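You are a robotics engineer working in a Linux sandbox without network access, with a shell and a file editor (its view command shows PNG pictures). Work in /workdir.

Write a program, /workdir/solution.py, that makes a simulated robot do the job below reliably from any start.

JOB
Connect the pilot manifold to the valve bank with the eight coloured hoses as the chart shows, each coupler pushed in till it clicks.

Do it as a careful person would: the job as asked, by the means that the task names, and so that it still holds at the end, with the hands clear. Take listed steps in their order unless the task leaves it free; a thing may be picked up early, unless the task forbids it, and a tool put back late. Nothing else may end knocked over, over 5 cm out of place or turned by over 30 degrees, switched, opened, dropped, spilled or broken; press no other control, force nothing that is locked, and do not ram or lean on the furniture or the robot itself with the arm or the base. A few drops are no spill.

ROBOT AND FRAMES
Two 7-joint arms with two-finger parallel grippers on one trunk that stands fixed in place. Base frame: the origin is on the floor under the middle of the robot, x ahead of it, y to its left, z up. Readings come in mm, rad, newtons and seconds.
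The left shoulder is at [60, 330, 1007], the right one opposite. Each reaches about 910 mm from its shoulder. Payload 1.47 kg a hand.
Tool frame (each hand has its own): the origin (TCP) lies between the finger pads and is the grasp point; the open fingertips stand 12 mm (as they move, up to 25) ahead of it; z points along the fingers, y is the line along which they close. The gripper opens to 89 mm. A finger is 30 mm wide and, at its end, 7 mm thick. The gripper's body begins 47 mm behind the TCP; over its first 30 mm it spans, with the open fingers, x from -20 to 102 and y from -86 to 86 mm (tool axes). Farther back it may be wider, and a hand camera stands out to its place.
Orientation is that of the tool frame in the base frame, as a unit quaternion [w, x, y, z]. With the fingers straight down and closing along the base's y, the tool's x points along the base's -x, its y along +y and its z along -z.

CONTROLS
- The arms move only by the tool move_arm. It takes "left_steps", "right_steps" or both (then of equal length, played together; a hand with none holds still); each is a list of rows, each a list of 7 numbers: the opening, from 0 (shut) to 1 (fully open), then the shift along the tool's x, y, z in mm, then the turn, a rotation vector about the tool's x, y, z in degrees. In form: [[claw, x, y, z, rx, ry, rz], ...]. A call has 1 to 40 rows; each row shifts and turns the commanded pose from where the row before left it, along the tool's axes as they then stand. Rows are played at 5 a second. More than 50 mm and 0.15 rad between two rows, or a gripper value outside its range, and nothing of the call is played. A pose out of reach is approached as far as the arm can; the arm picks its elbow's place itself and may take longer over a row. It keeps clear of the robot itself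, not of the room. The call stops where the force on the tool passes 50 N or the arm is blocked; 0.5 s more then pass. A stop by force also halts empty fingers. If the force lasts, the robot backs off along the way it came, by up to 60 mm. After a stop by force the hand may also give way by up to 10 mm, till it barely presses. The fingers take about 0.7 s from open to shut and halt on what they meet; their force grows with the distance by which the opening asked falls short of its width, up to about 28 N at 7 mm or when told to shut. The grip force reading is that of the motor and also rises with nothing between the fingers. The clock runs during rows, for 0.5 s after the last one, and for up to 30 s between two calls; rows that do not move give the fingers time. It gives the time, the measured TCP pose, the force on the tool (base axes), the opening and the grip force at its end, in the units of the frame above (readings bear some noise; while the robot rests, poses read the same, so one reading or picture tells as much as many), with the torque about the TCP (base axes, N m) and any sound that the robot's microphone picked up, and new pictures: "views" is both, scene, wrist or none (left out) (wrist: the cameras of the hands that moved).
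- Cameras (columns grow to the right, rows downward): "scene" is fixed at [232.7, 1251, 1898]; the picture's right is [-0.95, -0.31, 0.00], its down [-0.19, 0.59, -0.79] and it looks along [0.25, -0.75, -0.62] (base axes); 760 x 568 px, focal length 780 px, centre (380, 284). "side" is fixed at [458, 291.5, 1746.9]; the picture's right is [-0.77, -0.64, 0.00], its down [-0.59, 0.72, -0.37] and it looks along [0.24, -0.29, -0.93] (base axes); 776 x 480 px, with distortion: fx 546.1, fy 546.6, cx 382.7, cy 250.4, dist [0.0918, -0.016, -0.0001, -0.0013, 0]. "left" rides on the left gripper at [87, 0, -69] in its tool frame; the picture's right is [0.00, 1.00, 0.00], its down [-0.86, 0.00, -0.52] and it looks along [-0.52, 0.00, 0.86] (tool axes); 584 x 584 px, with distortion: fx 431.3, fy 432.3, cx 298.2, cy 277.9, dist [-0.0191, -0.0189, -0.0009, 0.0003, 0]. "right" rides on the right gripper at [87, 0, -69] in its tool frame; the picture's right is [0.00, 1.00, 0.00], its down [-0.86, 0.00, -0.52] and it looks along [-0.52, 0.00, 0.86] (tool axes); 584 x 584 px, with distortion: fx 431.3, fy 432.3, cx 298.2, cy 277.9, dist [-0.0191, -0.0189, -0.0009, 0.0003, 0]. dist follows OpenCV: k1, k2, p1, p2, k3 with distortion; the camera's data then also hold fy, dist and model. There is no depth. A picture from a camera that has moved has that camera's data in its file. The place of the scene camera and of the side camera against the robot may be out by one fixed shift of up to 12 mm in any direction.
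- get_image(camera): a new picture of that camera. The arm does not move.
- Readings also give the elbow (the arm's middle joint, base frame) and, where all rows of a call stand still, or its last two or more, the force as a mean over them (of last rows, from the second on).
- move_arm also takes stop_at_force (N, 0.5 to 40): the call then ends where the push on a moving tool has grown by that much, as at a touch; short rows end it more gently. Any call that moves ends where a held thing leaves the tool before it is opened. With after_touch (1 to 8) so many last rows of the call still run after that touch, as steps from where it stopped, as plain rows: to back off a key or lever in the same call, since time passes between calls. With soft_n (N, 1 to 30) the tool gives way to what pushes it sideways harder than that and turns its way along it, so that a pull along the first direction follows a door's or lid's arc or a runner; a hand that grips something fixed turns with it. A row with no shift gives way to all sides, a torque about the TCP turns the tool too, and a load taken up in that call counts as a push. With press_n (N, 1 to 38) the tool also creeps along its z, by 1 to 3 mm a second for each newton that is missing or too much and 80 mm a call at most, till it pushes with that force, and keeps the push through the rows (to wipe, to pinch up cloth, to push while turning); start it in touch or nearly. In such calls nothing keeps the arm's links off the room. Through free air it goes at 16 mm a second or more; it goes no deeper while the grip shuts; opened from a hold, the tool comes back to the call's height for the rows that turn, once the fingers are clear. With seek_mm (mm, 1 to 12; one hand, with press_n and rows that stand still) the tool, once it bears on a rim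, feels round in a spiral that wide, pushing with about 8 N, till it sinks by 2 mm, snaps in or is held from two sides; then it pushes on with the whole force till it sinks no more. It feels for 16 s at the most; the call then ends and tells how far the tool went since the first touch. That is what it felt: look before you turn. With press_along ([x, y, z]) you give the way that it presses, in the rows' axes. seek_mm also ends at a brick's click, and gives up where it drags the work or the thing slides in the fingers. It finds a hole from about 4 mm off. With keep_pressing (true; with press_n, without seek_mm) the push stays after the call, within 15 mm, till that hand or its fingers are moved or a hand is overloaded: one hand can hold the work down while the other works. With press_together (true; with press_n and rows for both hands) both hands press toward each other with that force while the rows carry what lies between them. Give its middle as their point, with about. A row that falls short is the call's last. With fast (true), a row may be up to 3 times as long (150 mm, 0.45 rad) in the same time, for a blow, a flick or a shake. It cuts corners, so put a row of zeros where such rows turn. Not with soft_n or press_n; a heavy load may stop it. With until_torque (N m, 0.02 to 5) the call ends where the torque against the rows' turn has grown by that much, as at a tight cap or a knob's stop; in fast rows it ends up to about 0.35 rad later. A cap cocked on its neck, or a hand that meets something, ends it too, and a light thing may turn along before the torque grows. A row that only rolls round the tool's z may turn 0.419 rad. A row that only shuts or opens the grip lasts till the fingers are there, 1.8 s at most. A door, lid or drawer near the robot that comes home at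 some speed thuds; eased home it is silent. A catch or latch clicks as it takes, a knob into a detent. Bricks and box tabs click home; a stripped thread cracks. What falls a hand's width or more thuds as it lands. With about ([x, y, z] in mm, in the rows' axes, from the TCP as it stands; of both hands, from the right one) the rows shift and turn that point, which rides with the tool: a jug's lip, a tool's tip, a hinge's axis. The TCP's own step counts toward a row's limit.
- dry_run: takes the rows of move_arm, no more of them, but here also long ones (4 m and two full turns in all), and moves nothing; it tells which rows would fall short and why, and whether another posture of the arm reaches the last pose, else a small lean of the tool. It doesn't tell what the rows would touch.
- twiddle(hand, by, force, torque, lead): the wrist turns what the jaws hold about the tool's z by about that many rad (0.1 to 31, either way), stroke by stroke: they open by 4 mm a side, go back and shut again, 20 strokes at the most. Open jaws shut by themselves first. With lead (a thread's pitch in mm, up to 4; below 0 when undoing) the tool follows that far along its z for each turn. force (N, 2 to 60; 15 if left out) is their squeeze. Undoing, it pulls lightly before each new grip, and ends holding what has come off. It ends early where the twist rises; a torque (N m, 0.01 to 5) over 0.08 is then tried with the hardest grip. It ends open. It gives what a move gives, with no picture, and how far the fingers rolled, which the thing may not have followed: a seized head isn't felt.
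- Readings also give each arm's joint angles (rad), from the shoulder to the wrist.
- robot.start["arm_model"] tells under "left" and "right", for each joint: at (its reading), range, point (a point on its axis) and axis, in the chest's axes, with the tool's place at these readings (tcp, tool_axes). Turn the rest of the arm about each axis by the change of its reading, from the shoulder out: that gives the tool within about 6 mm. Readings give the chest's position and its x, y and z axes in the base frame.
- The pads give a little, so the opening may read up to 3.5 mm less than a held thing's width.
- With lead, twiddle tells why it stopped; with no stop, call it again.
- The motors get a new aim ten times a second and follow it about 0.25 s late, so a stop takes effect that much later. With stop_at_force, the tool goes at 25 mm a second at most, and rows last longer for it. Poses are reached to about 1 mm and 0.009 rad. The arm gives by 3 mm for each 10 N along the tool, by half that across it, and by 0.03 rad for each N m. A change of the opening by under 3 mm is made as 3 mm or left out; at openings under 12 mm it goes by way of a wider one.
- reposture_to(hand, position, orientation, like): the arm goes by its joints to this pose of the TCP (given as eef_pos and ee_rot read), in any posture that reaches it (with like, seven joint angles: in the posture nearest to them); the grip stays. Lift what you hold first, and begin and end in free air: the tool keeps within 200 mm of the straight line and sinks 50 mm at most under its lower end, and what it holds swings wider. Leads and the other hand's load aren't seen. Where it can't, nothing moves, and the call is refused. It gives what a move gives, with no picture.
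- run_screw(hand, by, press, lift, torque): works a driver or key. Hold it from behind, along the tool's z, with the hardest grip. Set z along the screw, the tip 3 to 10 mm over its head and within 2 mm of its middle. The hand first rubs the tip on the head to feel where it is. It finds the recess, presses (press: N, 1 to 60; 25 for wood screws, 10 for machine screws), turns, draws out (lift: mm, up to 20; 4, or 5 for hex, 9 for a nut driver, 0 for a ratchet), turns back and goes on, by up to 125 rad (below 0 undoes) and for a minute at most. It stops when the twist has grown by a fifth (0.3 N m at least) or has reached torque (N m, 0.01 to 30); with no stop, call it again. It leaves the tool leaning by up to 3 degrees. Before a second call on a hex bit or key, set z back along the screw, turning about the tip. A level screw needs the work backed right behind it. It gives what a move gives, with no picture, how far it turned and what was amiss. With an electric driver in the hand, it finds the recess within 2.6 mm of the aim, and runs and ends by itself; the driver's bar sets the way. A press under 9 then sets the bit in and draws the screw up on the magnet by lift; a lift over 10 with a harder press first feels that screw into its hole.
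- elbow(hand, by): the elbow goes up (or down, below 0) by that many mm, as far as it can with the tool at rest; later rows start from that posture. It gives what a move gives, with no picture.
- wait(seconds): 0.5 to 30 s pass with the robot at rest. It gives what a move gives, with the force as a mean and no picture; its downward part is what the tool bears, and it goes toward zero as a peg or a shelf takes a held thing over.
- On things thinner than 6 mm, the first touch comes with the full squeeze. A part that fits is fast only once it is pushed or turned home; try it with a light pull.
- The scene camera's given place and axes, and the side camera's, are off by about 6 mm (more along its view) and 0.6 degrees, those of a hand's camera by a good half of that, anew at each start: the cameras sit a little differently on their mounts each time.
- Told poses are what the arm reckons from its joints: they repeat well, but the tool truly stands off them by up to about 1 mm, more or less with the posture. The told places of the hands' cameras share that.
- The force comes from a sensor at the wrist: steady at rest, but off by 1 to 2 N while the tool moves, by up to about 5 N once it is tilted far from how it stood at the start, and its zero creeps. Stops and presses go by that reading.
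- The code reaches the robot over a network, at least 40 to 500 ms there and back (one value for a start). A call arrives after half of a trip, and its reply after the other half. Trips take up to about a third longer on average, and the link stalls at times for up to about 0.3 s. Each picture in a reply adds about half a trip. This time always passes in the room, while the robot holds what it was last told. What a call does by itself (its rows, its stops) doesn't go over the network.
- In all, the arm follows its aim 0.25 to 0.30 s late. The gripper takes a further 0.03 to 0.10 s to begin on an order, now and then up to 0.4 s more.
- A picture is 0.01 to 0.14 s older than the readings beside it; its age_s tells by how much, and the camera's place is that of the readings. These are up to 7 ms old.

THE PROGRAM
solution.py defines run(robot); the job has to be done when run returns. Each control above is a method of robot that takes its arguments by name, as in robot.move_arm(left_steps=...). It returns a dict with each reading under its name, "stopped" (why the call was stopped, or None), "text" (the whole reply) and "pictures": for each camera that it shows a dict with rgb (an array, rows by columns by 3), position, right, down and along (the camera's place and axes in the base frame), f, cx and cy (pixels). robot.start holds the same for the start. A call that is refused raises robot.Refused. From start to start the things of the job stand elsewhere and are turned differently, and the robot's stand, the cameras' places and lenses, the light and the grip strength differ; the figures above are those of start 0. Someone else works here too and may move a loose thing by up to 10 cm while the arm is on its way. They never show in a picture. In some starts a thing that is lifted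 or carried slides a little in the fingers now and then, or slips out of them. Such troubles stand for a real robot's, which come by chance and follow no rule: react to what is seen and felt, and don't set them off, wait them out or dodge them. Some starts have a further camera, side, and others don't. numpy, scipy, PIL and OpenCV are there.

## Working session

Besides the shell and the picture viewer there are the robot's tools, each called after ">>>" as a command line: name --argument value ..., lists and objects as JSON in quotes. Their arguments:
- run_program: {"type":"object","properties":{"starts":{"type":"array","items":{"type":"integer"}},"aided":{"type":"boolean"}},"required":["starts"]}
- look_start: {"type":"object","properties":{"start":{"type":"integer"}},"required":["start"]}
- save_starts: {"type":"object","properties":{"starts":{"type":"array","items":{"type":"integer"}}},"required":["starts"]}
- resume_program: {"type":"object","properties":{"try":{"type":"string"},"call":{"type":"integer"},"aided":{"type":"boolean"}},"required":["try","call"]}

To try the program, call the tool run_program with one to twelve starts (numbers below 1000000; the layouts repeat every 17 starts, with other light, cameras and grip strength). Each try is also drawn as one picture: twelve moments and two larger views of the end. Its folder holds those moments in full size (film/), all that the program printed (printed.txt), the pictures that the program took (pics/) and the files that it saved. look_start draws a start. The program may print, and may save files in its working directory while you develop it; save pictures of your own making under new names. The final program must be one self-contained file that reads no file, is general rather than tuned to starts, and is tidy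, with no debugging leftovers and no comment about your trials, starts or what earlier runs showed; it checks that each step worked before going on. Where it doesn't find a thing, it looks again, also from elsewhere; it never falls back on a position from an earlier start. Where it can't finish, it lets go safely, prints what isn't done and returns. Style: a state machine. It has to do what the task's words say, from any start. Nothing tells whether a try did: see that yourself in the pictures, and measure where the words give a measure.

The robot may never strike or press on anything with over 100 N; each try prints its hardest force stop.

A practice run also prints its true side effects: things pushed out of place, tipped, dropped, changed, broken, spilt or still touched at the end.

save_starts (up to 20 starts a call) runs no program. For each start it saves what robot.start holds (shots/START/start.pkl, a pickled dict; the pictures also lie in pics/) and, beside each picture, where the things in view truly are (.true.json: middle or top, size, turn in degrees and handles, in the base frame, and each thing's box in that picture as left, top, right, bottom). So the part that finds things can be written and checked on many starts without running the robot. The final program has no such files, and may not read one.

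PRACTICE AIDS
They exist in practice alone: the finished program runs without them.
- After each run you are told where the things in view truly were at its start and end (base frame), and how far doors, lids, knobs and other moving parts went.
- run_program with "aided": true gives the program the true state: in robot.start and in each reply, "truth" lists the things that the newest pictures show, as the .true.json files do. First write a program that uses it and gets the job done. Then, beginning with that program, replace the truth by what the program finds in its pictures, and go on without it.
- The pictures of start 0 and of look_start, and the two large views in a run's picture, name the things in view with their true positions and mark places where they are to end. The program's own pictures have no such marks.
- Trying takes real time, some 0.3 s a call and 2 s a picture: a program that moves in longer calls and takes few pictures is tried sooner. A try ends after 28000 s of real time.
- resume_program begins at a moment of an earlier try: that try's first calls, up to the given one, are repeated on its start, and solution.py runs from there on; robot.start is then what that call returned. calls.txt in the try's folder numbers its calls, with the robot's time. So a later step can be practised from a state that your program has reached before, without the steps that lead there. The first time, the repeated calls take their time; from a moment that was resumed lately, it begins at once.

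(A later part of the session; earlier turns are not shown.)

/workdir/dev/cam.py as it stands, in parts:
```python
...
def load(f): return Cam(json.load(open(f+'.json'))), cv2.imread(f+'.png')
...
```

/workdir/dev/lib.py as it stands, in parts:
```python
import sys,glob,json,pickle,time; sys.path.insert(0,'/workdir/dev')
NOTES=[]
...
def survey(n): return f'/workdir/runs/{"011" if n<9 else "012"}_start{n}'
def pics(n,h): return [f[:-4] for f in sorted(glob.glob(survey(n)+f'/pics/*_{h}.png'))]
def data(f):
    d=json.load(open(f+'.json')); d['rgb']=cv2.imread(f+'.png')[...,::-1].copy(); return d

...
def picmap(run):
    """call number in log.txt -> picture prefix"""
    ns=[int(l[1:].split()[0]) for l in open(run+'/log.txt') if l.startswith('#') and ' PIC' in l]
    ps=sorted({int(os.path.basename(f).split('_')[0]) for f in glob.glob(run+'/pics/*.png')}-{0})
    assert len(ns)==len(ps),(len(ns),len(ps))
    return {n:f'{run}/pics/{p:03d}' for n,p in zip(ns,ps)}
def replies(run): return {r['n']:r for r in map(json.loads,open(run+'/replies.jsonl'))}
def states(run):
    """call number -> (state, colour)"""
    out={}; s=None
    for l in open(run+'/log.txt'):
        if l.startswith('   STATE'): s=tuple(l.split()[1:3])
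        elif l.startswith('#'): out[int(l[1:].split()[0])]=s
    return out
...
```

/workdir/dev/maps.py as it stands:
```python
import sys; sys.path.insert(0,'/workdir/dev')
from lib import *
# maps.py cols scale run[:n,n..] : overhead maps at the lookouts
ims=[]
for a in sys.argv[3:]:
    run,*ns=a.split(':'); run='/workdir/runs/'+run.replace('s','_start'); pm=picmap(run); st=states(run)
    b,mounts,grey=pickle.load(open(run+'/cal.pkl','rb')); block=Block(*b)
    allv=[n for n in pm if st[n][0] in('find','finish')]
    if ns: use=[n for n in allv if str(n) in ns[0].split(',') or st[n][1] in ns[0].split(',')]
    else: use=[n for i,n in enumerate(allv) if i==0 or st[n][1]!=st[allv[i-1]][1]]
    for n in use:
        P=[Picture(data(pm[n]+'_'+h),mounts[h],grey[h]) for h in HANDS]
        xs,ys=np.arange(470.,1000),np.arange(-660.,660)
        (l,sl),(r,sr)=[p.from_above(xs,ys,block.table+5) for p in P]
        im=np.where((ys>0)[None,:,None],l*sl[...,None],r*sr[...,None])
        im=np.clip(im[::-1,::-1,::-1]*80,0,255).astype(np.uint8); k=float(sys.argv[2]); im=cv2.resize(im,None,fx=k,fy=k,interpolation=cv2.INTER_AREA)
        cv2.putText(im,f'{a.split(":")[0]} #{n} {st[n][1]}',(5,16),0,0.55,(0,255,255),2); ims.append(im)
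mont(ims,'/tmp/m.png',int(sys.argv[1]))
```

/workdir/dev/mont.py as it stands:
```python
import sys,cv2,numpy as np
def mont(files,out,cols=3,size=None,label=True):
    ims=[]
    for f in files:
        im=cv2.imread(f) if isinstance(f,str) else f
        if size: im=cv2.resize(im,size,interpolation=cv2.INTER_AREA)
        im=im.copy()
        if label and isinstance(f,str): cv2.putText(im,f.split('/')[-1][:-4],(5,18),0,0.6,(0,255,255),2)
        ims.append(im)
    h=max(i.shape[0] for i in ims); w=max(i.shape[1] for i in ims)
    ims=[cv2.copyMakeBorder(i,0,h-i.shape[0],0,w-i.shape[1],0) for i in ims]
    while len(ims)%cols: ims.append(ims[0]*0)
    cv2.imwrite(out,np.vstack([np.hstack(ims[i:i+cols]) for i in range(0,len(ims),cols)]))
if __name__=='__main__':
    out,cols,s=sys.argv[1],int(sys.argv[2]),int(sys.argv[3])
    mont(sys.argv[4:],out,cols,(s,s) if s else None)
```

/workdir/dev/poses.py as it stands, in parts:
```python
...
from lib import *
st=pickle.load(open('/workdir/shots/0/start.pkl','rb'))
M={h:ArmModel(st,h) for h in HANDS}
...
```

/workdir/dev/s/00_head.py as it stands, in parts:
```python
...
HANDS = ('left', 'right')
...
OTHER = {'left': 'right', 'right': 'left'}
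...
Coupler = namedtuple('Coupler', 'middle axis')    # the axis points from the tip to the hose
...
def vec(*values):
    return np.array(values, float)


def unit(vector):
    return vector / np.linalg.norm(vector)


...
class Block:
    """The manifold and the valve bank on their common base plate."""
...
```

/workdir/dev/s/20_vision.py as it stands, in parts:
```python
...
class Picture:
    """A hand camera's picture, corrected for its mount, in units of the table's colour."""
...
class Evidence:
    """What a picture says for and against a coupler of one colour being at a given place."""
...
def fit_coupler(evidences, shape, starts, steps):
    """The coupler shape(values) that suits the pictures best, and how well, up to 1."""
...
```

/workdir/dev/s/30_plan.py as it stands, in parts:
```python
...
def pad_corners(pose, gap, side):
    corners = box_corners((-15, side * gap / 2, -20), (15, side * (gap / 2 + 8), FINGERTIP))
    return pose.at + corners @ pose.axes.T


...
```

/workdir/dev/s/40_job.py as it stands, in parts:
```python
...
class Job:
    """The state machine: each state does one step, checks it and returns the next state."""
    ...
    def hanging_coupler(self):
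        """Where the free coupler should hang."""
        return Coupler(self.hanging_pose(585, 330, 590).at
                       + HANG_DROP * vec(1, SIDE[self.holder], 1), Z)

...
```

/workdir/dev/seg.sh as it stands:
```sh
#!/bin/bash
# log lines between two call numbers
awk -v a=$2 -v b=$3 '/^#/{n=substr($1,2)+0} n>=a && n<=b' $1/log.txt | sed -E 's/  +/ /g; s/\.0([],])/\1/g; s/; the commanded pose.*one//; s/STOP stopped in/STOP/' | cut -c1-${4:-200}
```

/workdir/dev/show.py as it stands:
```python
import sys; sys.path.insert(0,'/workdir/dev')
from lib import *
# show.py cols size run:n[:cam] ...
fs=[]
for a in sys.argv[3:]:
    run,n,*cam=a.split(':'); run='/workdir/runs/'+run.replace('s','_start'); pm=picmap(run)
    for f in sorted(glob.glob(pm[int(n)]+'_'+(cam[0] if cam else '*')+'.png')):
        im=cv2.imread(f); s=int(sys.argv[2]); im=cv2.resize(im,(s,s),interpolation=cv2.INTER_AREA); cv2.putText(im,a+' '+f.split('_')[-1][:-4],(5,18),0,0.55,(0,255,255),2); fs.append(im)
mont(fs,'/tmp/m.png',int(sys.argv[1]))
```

View /tmp/m.png

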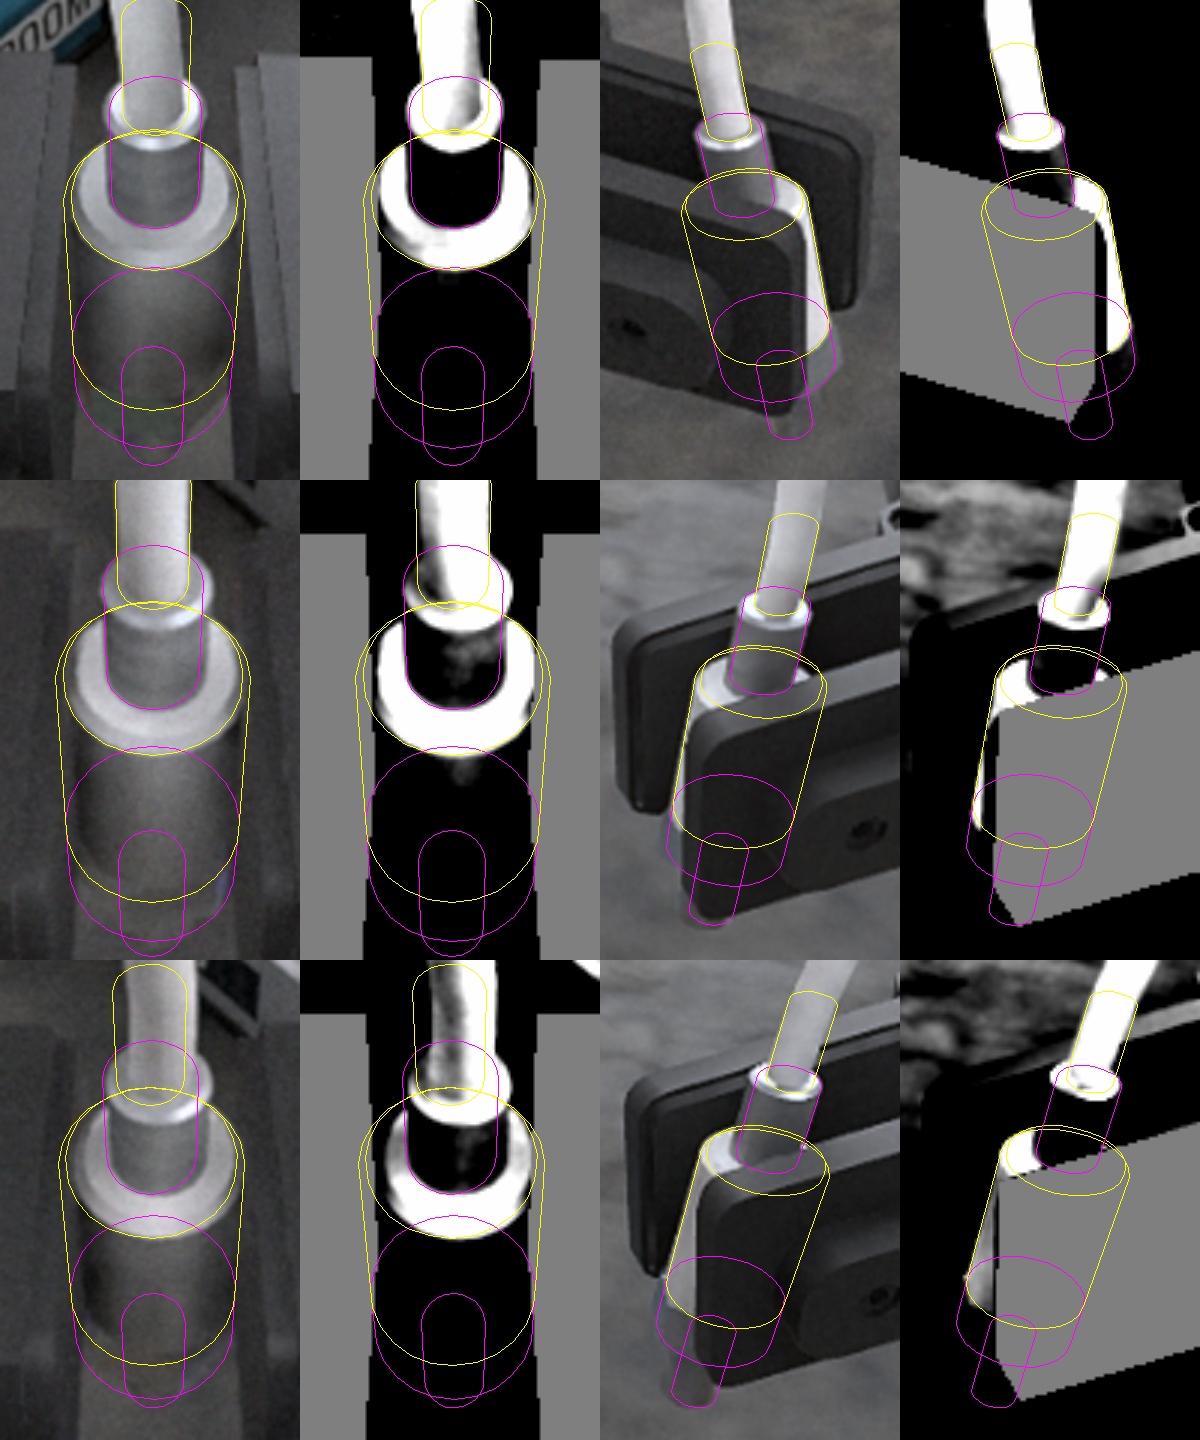

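```bash
cd /workdir && sed -i 's|corners = box_corners((-15, side \* gap / 2, -20), (15, side \* (gap / 2 + 8), FINGERTIP))|corners = box_corners((-16, side * gap / 2, -20), (16, side * (gap / 2 + 8), FINGERTIP + 1.5))|' dev/s/30_plan.py && python3 /tmp/g.py white teal green
```

```text
0 #162 green   |  -7.0  18.1 p -0.3 q  0.36  0.19 g15.7 |  -5.0  21.6 p -0.2 q  0.45  0.32 g16.6
0 #323 teal    |  -6.4  17.9 p -1.3 q  0.51 -0.14 g16.3 |  -5.4  21.3 p -0.2 q  0.47  0.32 g16.6
0 #348 teal    |  -7.7  18.8 p -1.3 q  0.52  0.27 g16.3 |  -5.2  21.2 p -0.0 q  0.44  0.31 g16.6
0 #458 teal    |  -6.1  23.2 p -2.9 q  0.46  0.42 g14.4 |  -5.6  16.8 p -1.1 q  0.46  0.20 g16.3
0 #553 white   |  -6.2  27.9 p -2.4 q  0.17  0.43 g14.7 |  -5.4  13.9 p -1.7 q  0.08  0.09 g16.0
1 #163 green   |  -3.3  15.7 p -0.2 q  0.47  0.24 g15.6 |  -5.5  22.7 p  1.6 q  0.53  0.34 g16.4
1 #313 teal    |  -4.4  26.9 p  0.2 q  0.56  0.53 g14.8 |  -4.3  15.2 p -0.2 q  0.54  0.16 g15.2
1 #423 white   |  -5.5  22.8 p -1.1 q  0.20  0.37 g16.4 |  -4.3  13.1 p -6.5 q  0.24  0.10 g15.6
1 #451 white   |  -4.5  26.4 p -2.2 q  0.16  0.37 g14.8 |  -5.9  14.4 p -5.2 q  0.13  0.12 g15.6
3 #163 green   |  -7.4  16.3 p -2.0 q  0.23  0.20 g15.5 |  -5.5  22.7 p  0.2 q  0.47  0.36 g16.5
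3 #313 teal    |  -6.6  16.5 p -0.5 q  0.34  0.20 g15.2 |  -6.3  22.8 p -0.6 q  0.42  0.39 g16.8
3 #428 white   |  -7.2  14.3 p -5.6 q  0.13  0.14 g15.5 |  -5.6  22.6 p -0.8 q  0.22  0.29 g16.8
3 #457 white   |  -7.3  14.8 p -5.3 q  0.09  0.16 g15.5 |  -6.1  15.6 p -2.0 q  0.26  0.14 g14.8
3 #494 white   |  -2.8  20.0 p  3.5 q  0.13  0.33 g16.8 |  -6.9  15.8 p -5.0 q  0.20  0.08 g16.0
3 #531 white   |  -3.5  21.8 p -0.1 q  0.21  0.32 g16.8 |  -6.2  16.1 p -0.8 q  0.27  0.18 g16.5
3 #569 white   |  -3.4  21.6 p -0.7 q  0.17  0.38 g16.8 |  -6.6  16.0 p -3.8 q  0.30  0.12 g16.5
5 #179 green   |  -5.3  16.4 p -1.3 q  0.48  0.21 g15.6 |  -7.2  24.2 p  1.9 q  0.23  0.38 g16.4
5 #367 teal    |  -6.7  18.1 p -1.8 q  0.54  0.23 g16.0 |  -5.4  27.9 p -0.7 q  0.30  0.46 g14.8
5 #667 white   |  -3.9  21.7 p -1.5 q  0.23  0.36 g16.8 |  -4.7  12.6 p -4.7 q  0.06  0.11 g15.2
8 #150 green   |  -5.8  17.6 p -0.1 q  0.48  0.28 g15.6 |  -6.1  23.2 p  0.2 q  0.41  0.36 g16.8
8 #299 teal    |  -6.4  18.7 p -1.1 q  0.55  0.28 g15.6 |  -6.1  23.2 p -0.4 q  0.49  0.37 g16.8
8 #405 white   |  -6.8  15.2 p -5.7 q  0.19  0.17 g15.6 |  -6.4  22.8 p -1.1 q  0.18  0.35 g16.4
12 #155 green   |  -5.1  15.7 p  0.1 q  0.57  0.20 g15.6 |  -7.3  23.3 p  1.1 q  0.58  0.37 g16.4
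12 #320 teal    |  -6.2  17.6 p-40.0 q  0.48  0.21 g14.4 |  -5.4  16.5 p  5.2 q  0.55  0.18 g16.0
12 #421 teal    |  -4.1  14.4 p  0.7 q  0.56  0.15 g15.2 |  -5.2  22.3 p  0.2 q  0.53  0.34 g14.8
```

```bash
cd /workdir && cat > /tmp/h.py <<'E'
import sys; sys.path.insert(0,'/workdir/dev')
from lib import *
start=pickle.load(open('/workdir/shots/0/start.pkl','rb'))
class Rb: pass
Rb.start=start
for s in (0,1,3,5,8,12):
    run=f'/workdir/runs/016_start{s}'; pm=picmap(run); st=states(run); R=replies(run)
    b,mounts,grey=pickle.load(open(run+'/cal.pkl','rb')); j=Job(Rb); j.block=Block(*b)
    L=open(run+'/log.txt').read().split('\n')
    for n in pm:
        if st[n][0]!='catch' or st.get(n+1,[0])[0]!='catch' or n+1 not in pm or st[n][1] not in sys.argv[1:]: continue
        c=st[n][1]; hand=[h for h in HANDS if os.path.exists(pm[n]+f'_{h}.png')][0]; j.holder=OTHER[hand]
        ev=[Evidence(Picture(data(pm[m]+'_'+hand),mounts[hand],grey[hand]),c) for m in (n,n+1)]
        ex=j.hanging_coupler()
        cp,q=fit_coupler(ev, lambda v: Coupler(ex.middle + v[:3], unit(vec(v[3], v[4], 57.3))),[(x, y, 0, 0, 0) for x in range(-30, 31, 5) for y in range(-30, 31, 5)], (3,) * 5)
        i=[k for k,l in enumerate(L) if l.startswith(f'#{n+1} ')][0]
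        print(s,n,c,hand,cp.middle.round(1),(cp.axis*57.3).round(1),round(q,2),'| old',L[i+1][11:],'|',re.findall(r'PIC (.*)',L[i]))
E
python3 /tmp/h.py white red | cut -c1-220
```

```text
0 52 red right [606.  274.3 860.8] [-2.  -0.1 57.3] 0.64 | old [607.  275.2 860.2] [-3.2 -0.8 57.2] 0.52 | ['[603.0, 347.0, 1326.0]y-1.0t112 [606.0, 276.0, 860.0]y-117.0t2']
0 545 white right [602.4 274.6 863.7] [ 3.6  0.8 57.2] 0.5 | old [604.7 277.7 861.1] [ 2.6 -0.3 57.2] 0.43 | ['']
0 597 white left [ 660.6 -329.8  889.9] [-29.5   2.2  49.1] -0.38 | old [ 658.7 -315.9  894.9] [-23.8  -3.3  52. ] -0.45 | ['']
1 52 red right [608.3 273.  859.7] [-2.4 -1.2 57.2] 0.6 | old [609.1 274.  859.2] [-3.1 -2.2 57.2] 0.49 | ['[604.0, 344.0, 1325.0]y0.0t112 [608.0, 273.0, 859.0]y-116.0t2']
1 415 white right [609.2 274.9 858.9] [-1.9 -0.4 57.3] 0.49 | old [611.  277.4 857.3] [-4.9 -5.  56.9] 0.42 | ['']
1 443 white right [604.3 285.  858.4] [-3.2 -2.1 57.2] 0.41 | old [605.3 286.5 857.8] [-4.2 -3.8 57. ] 0.33 | ['']
3 53 red right [605.7 274.6 860.3] [-2.  -0.5 57.3] 0.59 | old [606.7 275.3 859.9] [-3.4 -1.  57.2] 0.48 | ['[603.0, 346.0, 1326.0]y0.0t112 [607.0, 275.0, 859.0]y-116.0t2']
3 420 white left [ 607.9 -276.4  858.4] [-2.3  2.4 57.2] 0.55 | old [ 609.4 -278.   857.1] [-4.4  4.3 57. ] 0.48 | ['']
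3 449 white right [610.7 283.5 862.1] [-0.7  0.2 57.3] 0.52 | old [612.3 285.2 860.7] [-2.6 -1.5 57.2] 0.45 | ['']
3 486 white right [604.3 281.2 859.9] [-1.7 -0.5 57.3] 0.5 | old [605.5 283.2 858.9] [-4.  -5.  56.9] 0.43 | ['']
3 523 white right [612.2 273.8 861.9] [-0.   3.8 57.2] 0.61 | old [613.1 274.9 861.1] [-0.5  3.  57.2] 0.51 | ['']
3 561 white right [619.5 277.  862.4] [-1.9  1.9 57.2] 0.56 | old [620.8 278.4 861.7] [-2.6  0.8 57.2] 0.46 | ['']
5 41 red right [609.1 274.2 852.7] [-0.4 -0.8 57.3] 0.58 | old [610.2 275.3 852. ] [-2.1 -2.1 57.2] 0.47 | ['[605.0, 344.0, 1321.0]y17.0t111 [609.0, 274.0, 853.0]y-79.0t2']
5 472 white left [ 601.8 -277.6  867.3] [ 0.9  3.9 57.2] 0.49 | old [ 602.9 -279.   867. ] [-0.7  6.2 57. ] 0.44 | ['']
5 493 white right [607.5 284.  865.9] [-11.1 -13.3  54.6] -0.14 | old [608.2 285.2 863.3] [-21.9 -23.   47.6] -0.12 | ['']
5 511 white right [607.7 288.6 863.9] [-3.3 -6.5 56.8] 0.1 | old [609.3 290.8 863.8] [ -6.6 -11.7  55.7] 0.04 | ['']
5 529 white right [615.1 291.9 855.4] [ 3.8 -1.6 57.2] -0.09 | old [616.1 293.4 853.6] [ 3.7 -1.8 57.2] -0.13 | ['']
5 558 white right [589.9 279.  871. ] [-3.6 -2.9 57.1] 0.24 | old [591.2 280.9 870.4] [-7.1 -8.3 56.3] 0.19 | ['']
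5 576 white right [596.9 283.7 864.8] [-4.6 -5.4 56.9] 0.11 | old [597.  284.7 863.4] [-0.2 -0.8 57.3] 0.02 | ['']
5 594 white right [596.1 286.5 863.6] [-3.4 -3.7 57.1] 0.25 | old [595.9 287.2 863.3] [-3.4 -4.5 57. ] 0.19 | ['']
5 623 white right [595.8 292.1 861.7] [ -8.  -13.2  55.2] 0.09 | old [598.  295.3 854.2] [ 1.4 -2.8 57.2] -0.14 | ['']
5 641 white right [593.1 281.2 863.9] [-3.  -2.4 57.2] 0.26 | old [594.2 283.1 862.6] [-3.3 -3.1 57.1] 0.18 | ['']
5 659 white right [590.9 278.1 865.3] [-0.8  0.7 57.3] 0.27 | old [592.2 280.3 863.5] [-1.7 -0.8 57.3] 0.2 | ['']
5 715 white right [ 36877.   36417.  -88359.9] [57.3 -1.2  0.1] -0.15 | old [ 23645.9  23222.9 -55999.9] [57.3 -1.4  0.2] -0.15 | ['']
8 41 red right [607.4 273.4 860.7] [-2.7 -1.1 57.2] 0.6 | old [608.1 274.1 860.3] [-3.5 -1.8 57.2] 0.47 | ['[603.0, 344.0, 1326.0]y0.0t112 [607.0, 274.0, 859.0]y-116.0t2']
8 397 white left [ 607.4 -277.4  856.3] [-3.5  3.2 57.1] 0.41 | old [ 607.4 -277.9  856.3] [-4.1  4.5 57. ] 0.31 | ['']
12 41 red right [606.7 273.4 860.2] [-1.9  0.2 57.3] 0.59 | old [607.6 274.4 859.6] [-2.8 -1.  57.2] 0.48 | ['[603.0, 344.0, 1326.0]y0.0t112 [607.0, 273.0, 859.0]y-117.0t2']
12 522 white right [608.  276.5 860. ] [-4.1 -3.2 57.1] -0.06 | old [609.6 278.  857.9] [-5.9 -3.9 56.9] -0.12 | ['']
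```

```bash
cd /workdir && python3 dev/show.py 4 400 016s0:315 016s0:316 016s0:323 016s5:96 016s5:97 016s5:104 && cp /tmp/m.png /tmp/m1.png && python3 dev/maps.py 2 0.6 016s0:teal,orange,white 016s5:yellow,green,white
```

```text
(no output)
```

View /tmp/m1.png

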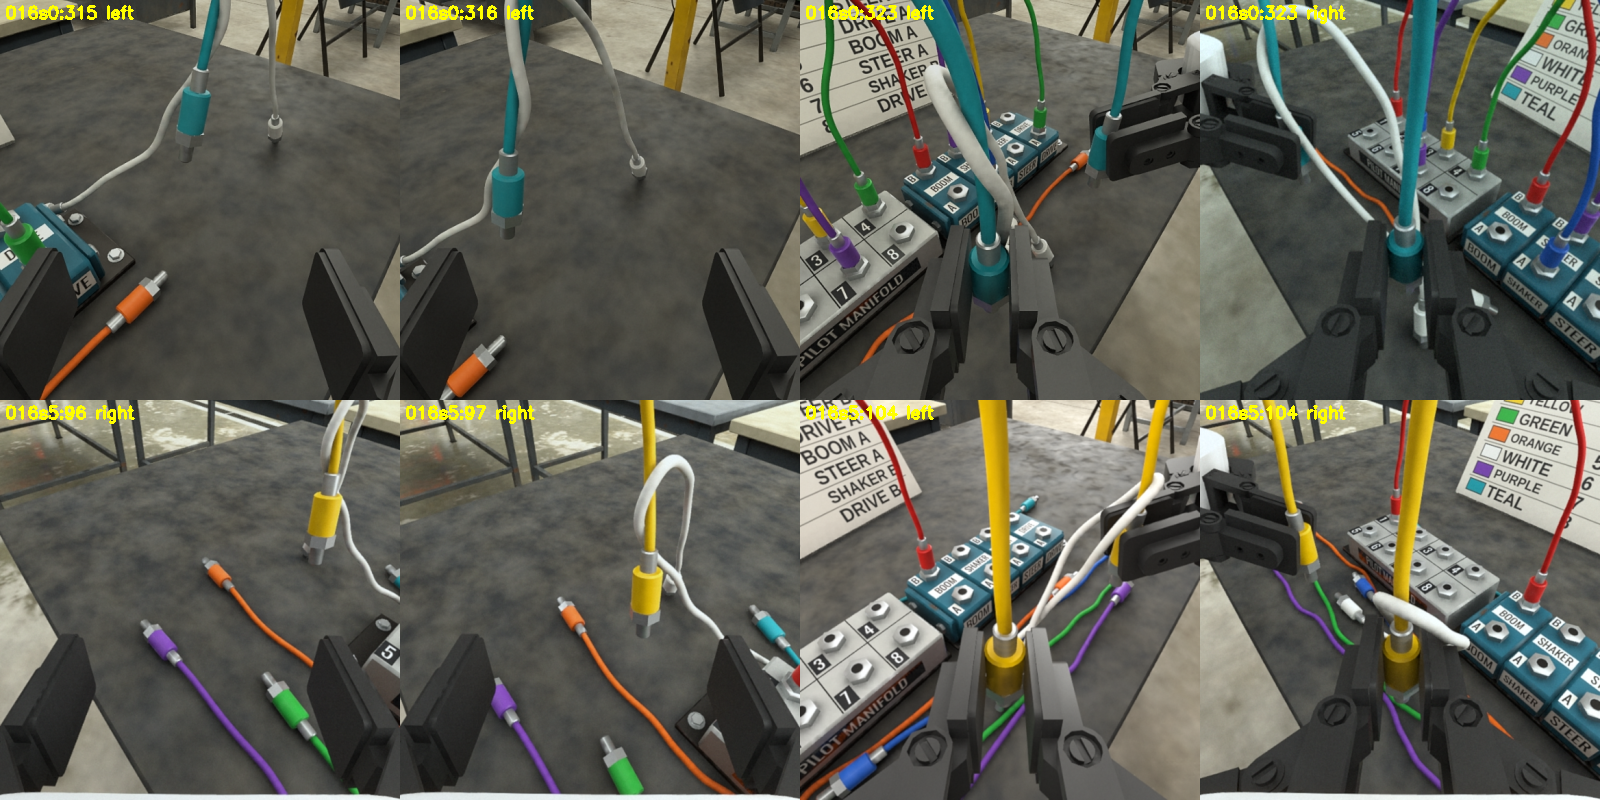

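View /tmp/m.png

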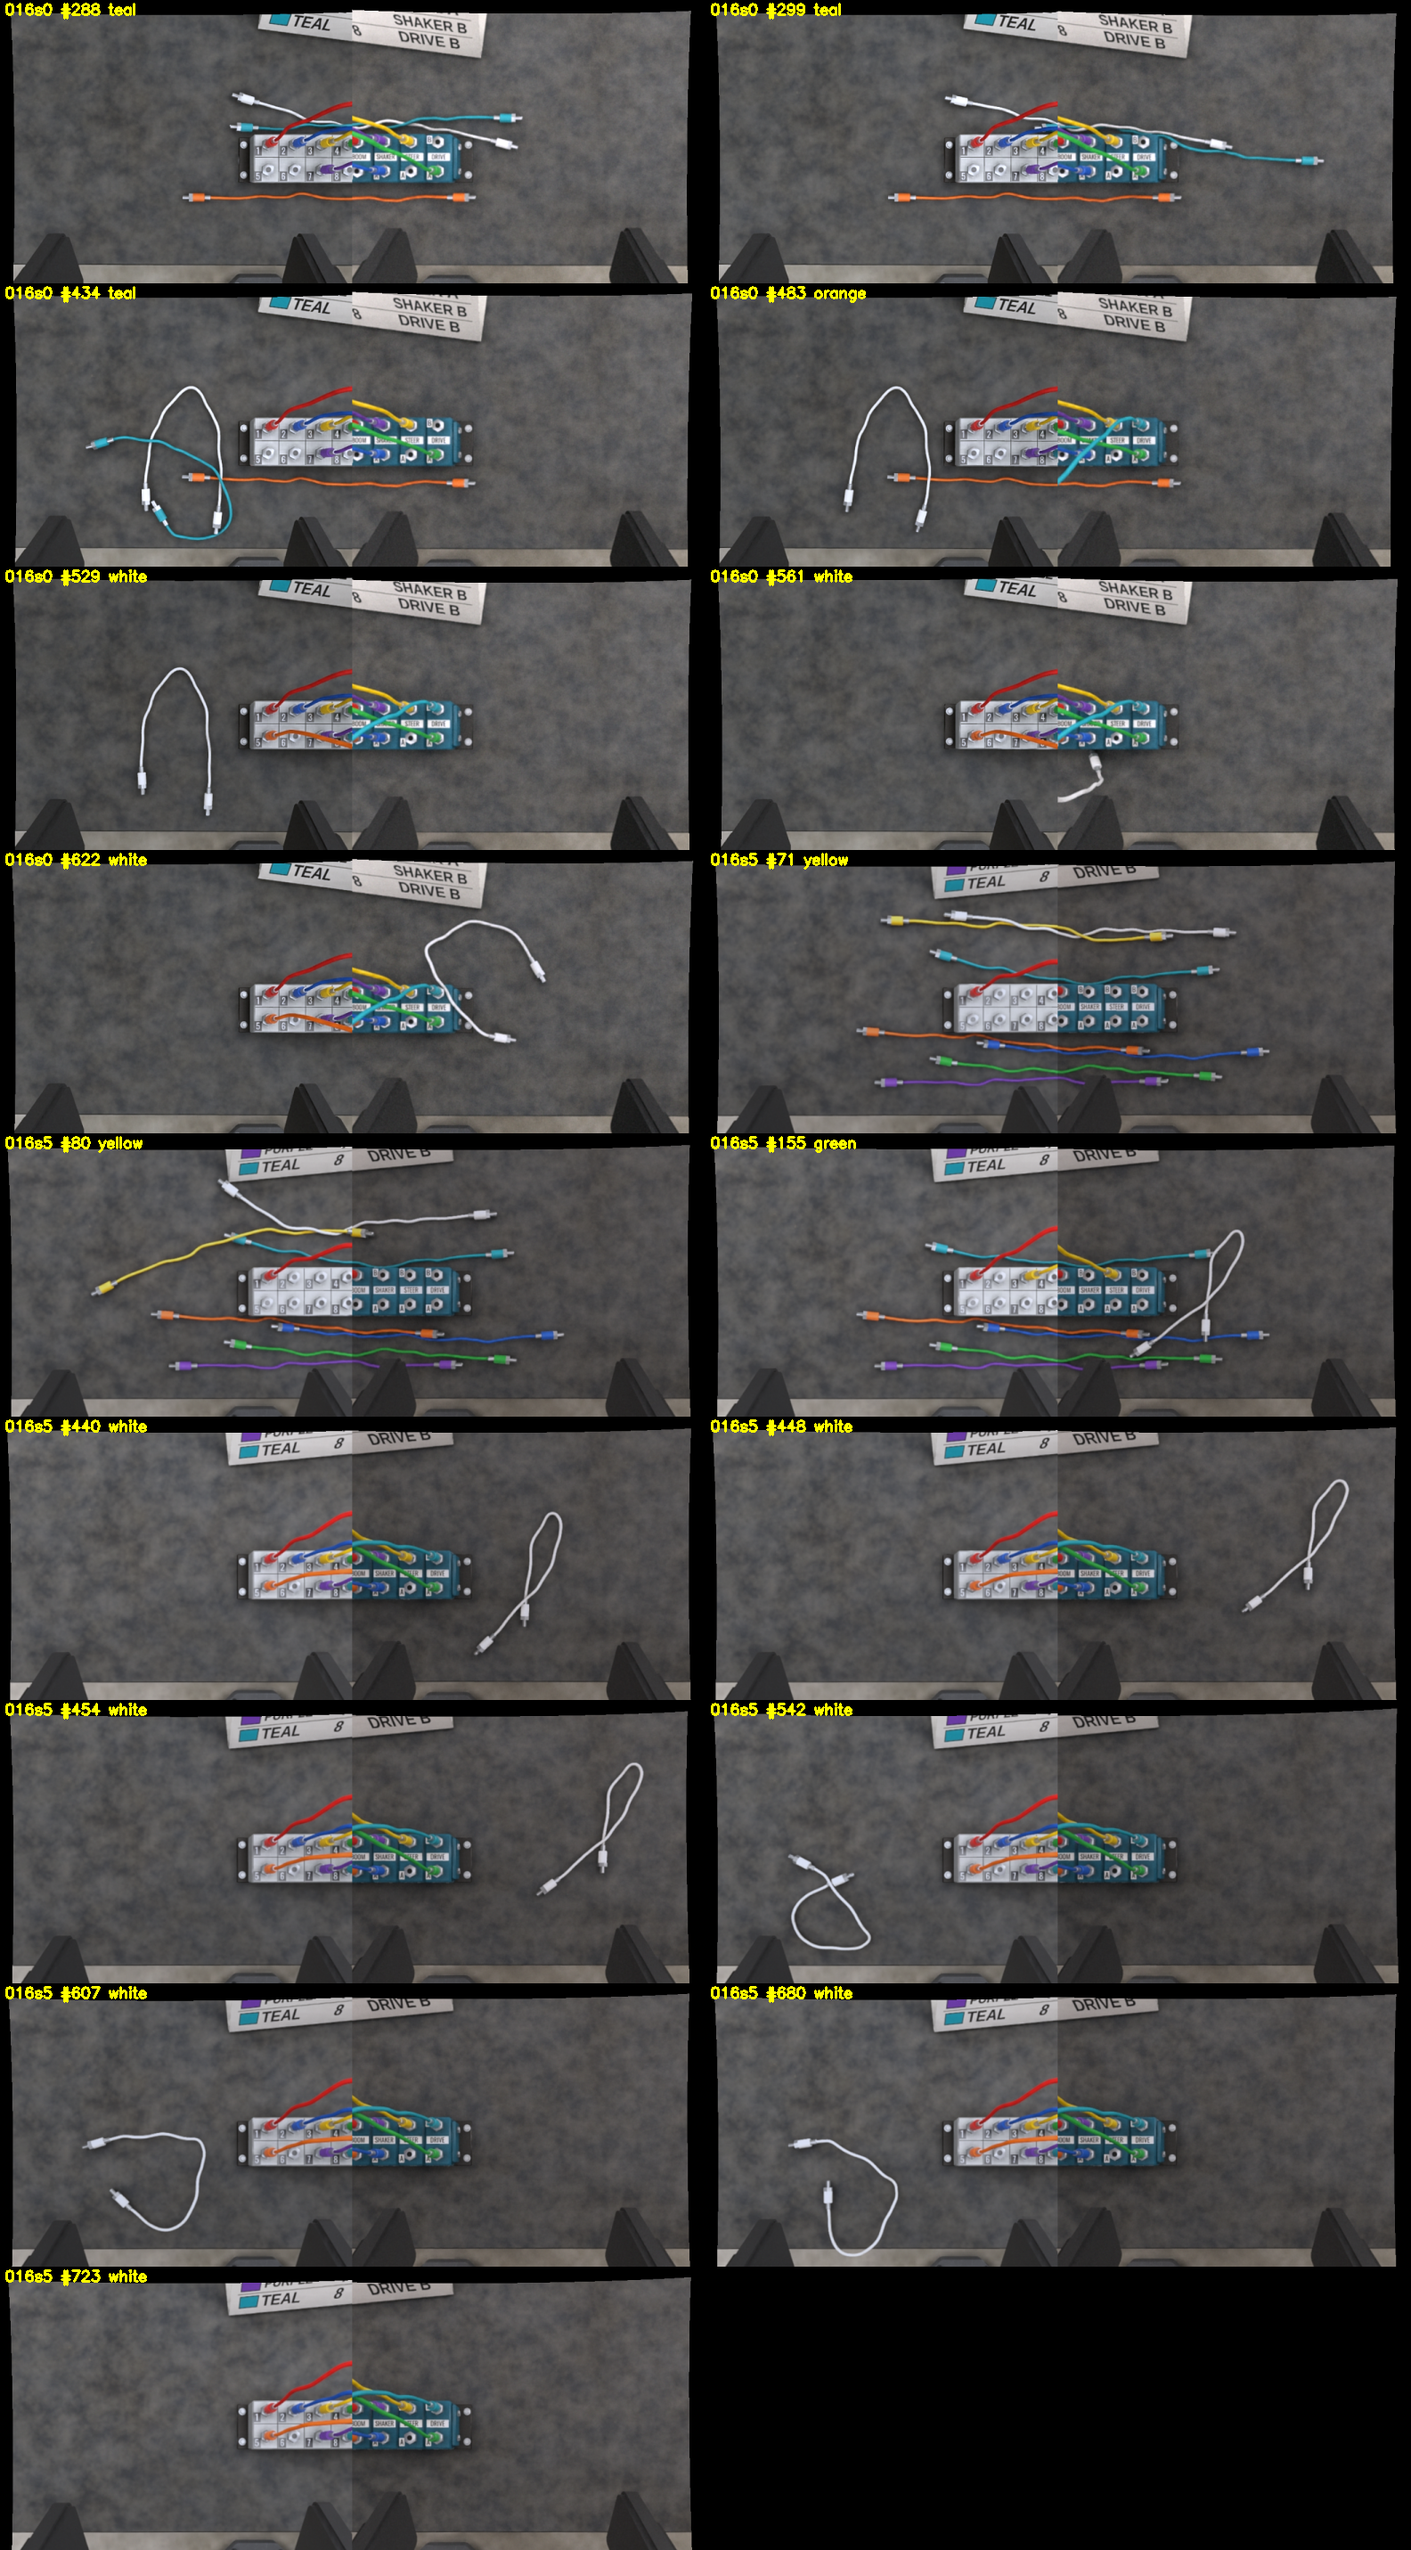

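```bash
cd /workdir && dev/seg.sh runs/016_start8 425 462 170 | grep -v -E '^#[0-9]+ repo' | head -70; python3 dev/maps.py 2 0.6 016s8:438,446,452,465
```

```text
#425 move t=863.5 | l [659.3 467.9 930.8] F[-0.3 0.3 0. ] g40.0
#426 move t=864.6 | l [659.1 466.7 954. ] F[-0.4 0.2 0. ] g40.0
 STATE find white
#430 move t=871.7 | l [ 620.3 299.2 1130.4] F[ 0. 0.8 -0.2] g88.8 | r [ 620.5 -299.4 1130.7] F[-0.5 0.3 0.2] g88.8 PIC 
 coupler white [668.6 353. 747.4] [33.4 46.6 0. ] 0.62
 coupler white [694.3 466.5 747.4] [-7.3 56.8 0. ] 0.45
 grasp left [675.1 362.1 766.3] [-0.1 -0.2 -1. ] 36 True 0.0
 STATE approach white
#431 move t=875.8 | l [675.6 362.6 816.2] F[ 0.3 -0.3 -0.2] g36.0 PIC 
 coupler white [675. 360.2 747.4] [-32.7 -47.1 0. ] 0.57
 grasp left [668.6 350.9 766.3] [ 0.1 0.2 -1. ] 36 True 0.0
#432 move t=883.0 | l [668.4 351. 815.8] F[-0.4 0.1 0.1] g36.0 PIC 
 coupler white [670.4 354.9 747.4] [33.5 46.5 0. ] 0.48
 coupler white [861.6 653.8 747.4] [52.7 22.5 0. ] 0.13
 coupler white [867.7 656.5 747.4] [53.4 20.8 0. ] 0.13
 coupler white [958.5 658.7 747.4] [37.9 43. 0. ] 0.16
 coupler white [974.8 645.2 747.4] [55.4 14.5 0. ] 0.02
 grasp left [676.9 364. 766.3] [-0.1 -0.2 -1. ] 36 True 0.0
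#433 move t=890.5 | l [677.3 364. 816.9] F[ 0.1 -0.6 -0.1] g36.0 PIC 
 coupler white [674.9 358.6 747.4] [-32.7 -47.1 0. ] 0.54
 grasp left [668.5 349.4 766.3] [ 0.1 0.2 -1. ] 36 True 0.0
 STATE back_off white
#434 move t=892.5 | l [677. 363.9 817.3] F[ 0. -0.4 0. ] g40.0
#435 move t=894.0 | l [659.6 380.1 929.8] F[ 0.3 -0.5 -0.9] g40.0
 STATE find white
#436 move t=896.6 | l [ 620.2 300.9 1130.7] F[-0.1 0.1 0. ] g88.8 | r [ 620.7 -300.7 1130.8] F[-0.4 0.2 0.5] g88.8 PIC 
 coupler white [668.9 353. 747.4] [33.4 46.6 0. ] 0.6
 coupler white [693.3 474.8 747.4] [ 7.9 -56.8 0. ] 0.49
 grasp left [694.8 463.7 766.3] [-0. 0.2 -1. ] 36 True 0.0
 STATE approach white
#437 move t=901.2 | l [693.5 463.1 815.7] F[-0.4 0.3 0.1] g35.6 PIC 
 coupler white [631.3 653.3 747.4] [-4.3 57.1 0. ] 0.01
 coupler white [694.5 465.3 747.4] [-7.6 56.8 0. ] 0.5
 grasp left [693. 476.4 766.3] [ 0. -0.2 -1. ] 36 True 0.0
#438 move t=908.5 | l [692.9 476. 816.1] F[-0.1 -0.4 0.1] g35.6 PIC 
 coupler white [694. 476. 747.4] [ 7.8 -56.8 0. ] 0.5
 grasp left [695.6 464.9 766.3] [-0. 0.2 -1. ] 36 True 0.0
#439 move t=915.7 | l [695.3 464.5 816.2] F[-0.2 0.3 0. ] g35.6 PIC 
 coupler white [633. 652.7 747.4] [-0.5 57.3 0. ] 0.05
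 coupler white [694.8 465.3 747.4] [-8. 56.7 0. ] 0.52
 grasp left [693.2 476.4 766.3] [ 0. -0.2 -1. ] 36 True 0.0
 STATE back_off white
#440 move t=917.1 | l [695.3 464.3 817.2] F[-0.4 0.2 0.1] g39.6
#441 move t=918.8 | l [659.7 465. 930.3] F[-0.1 -0.1 0.4] g39.6
 STATE find white
#445 move t=926.2 | l [ 620.3 300.1 1129.8] F[-0.5 0.3 0.2] g88.4 | r [ 619.3 -300.1 1129.6] F[-0.7 0.4 0.5] g88.8 PIC 
 coupler white [669.3 353.3 747.4] [33.2 46.7 0. ] 0.68
 coupler white [693.3 475.2 747.4] [ 7.6 -56.8 0. ] 0.61
 coupler white [715.5 405.6 747.4] [-29.8 49. 0. ] 0.05
 grasp left [694.8 464.1 766.3] [-0. 0.2 -1. ] 36 True 0.0
 STATE approach white
#446 move t=930.9 | l [693.2 464.6 815.3] F[-0.5 0.1 -0.1] g36.4 PIC 
 coupler white [694.3 465.4 747.4] [-7.7 56.8 0. ] 0.48
 grasp left [692.8 476.5 766.3] [ 0. -0.2 -1. ] 36 True 0.0
#447 move t=936.2 | l [659.7 472. 932.2] F[-0.8 0.1 -0.2] g36.4 PIC 
 coupler white [671.1 352.1 747.4] [32.1 47.4 0. ] 0.63
 coupler white [695.9 474.3 747.4] [ 6.7 -56.9 0. ] 0.6
 coupler white [717.2 405.7 747.4] [-42.7 -38.2 0. ] 0.05
 grasp left [677.4 361.4 766.3] [-0.1 -0.2 -1. ] 36 True 0.0
#448 move t=937.6 | l [659.7 471.4 931.7] F[-0.3 0.1 0.1] g36.4 PIC 
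 coupler white [670.8 352.5 747.4] [32.1 47.5 0. ] 0.59
 coupler white [695.2 475.1 747.4] [ 6.2 -57. 0. ] 0.54
 grasp left [677.1 361.8 766.3] [-0.1 -0.2 -1. ] 36 True 0.0
 STATE take white
#449 move t=939.0 | l [659.7 471.4 931.7] F[-0.4 0.2 0.1] g36.4
#450 move t=939.9 | l [659.7 471.4 931.7] F[-0.4 0.2 0.1] g36.4
#451 move t=941.1 | l [659.7 471.4 931.7] F[-0.3 0.1 0.1] g0.0
 took [-17.4 109.6 165.4] 0.0
 STATE back_off white
#452 move t=942.4 | l [659.7 471.4 931.7] F[-0.3 0.3 0.1] g40.0Traceback (most recent call last):
  File "/workdir/dev/maps.py", line 18, in <module>
    mont(ims,'/tmp/m.png',int(sys.argv[1]))
    ~~~~^^^^^^^^^^^^^^^^^^^^^^^^^^^^^^^^^^^
  File "/workdir/dev/mont.py", line 10, in mont
    h=max(i.shape[0] for i in ims); w=max(i.shape[1] for i in ims)
ValueError: max() iterable argument is empty
```

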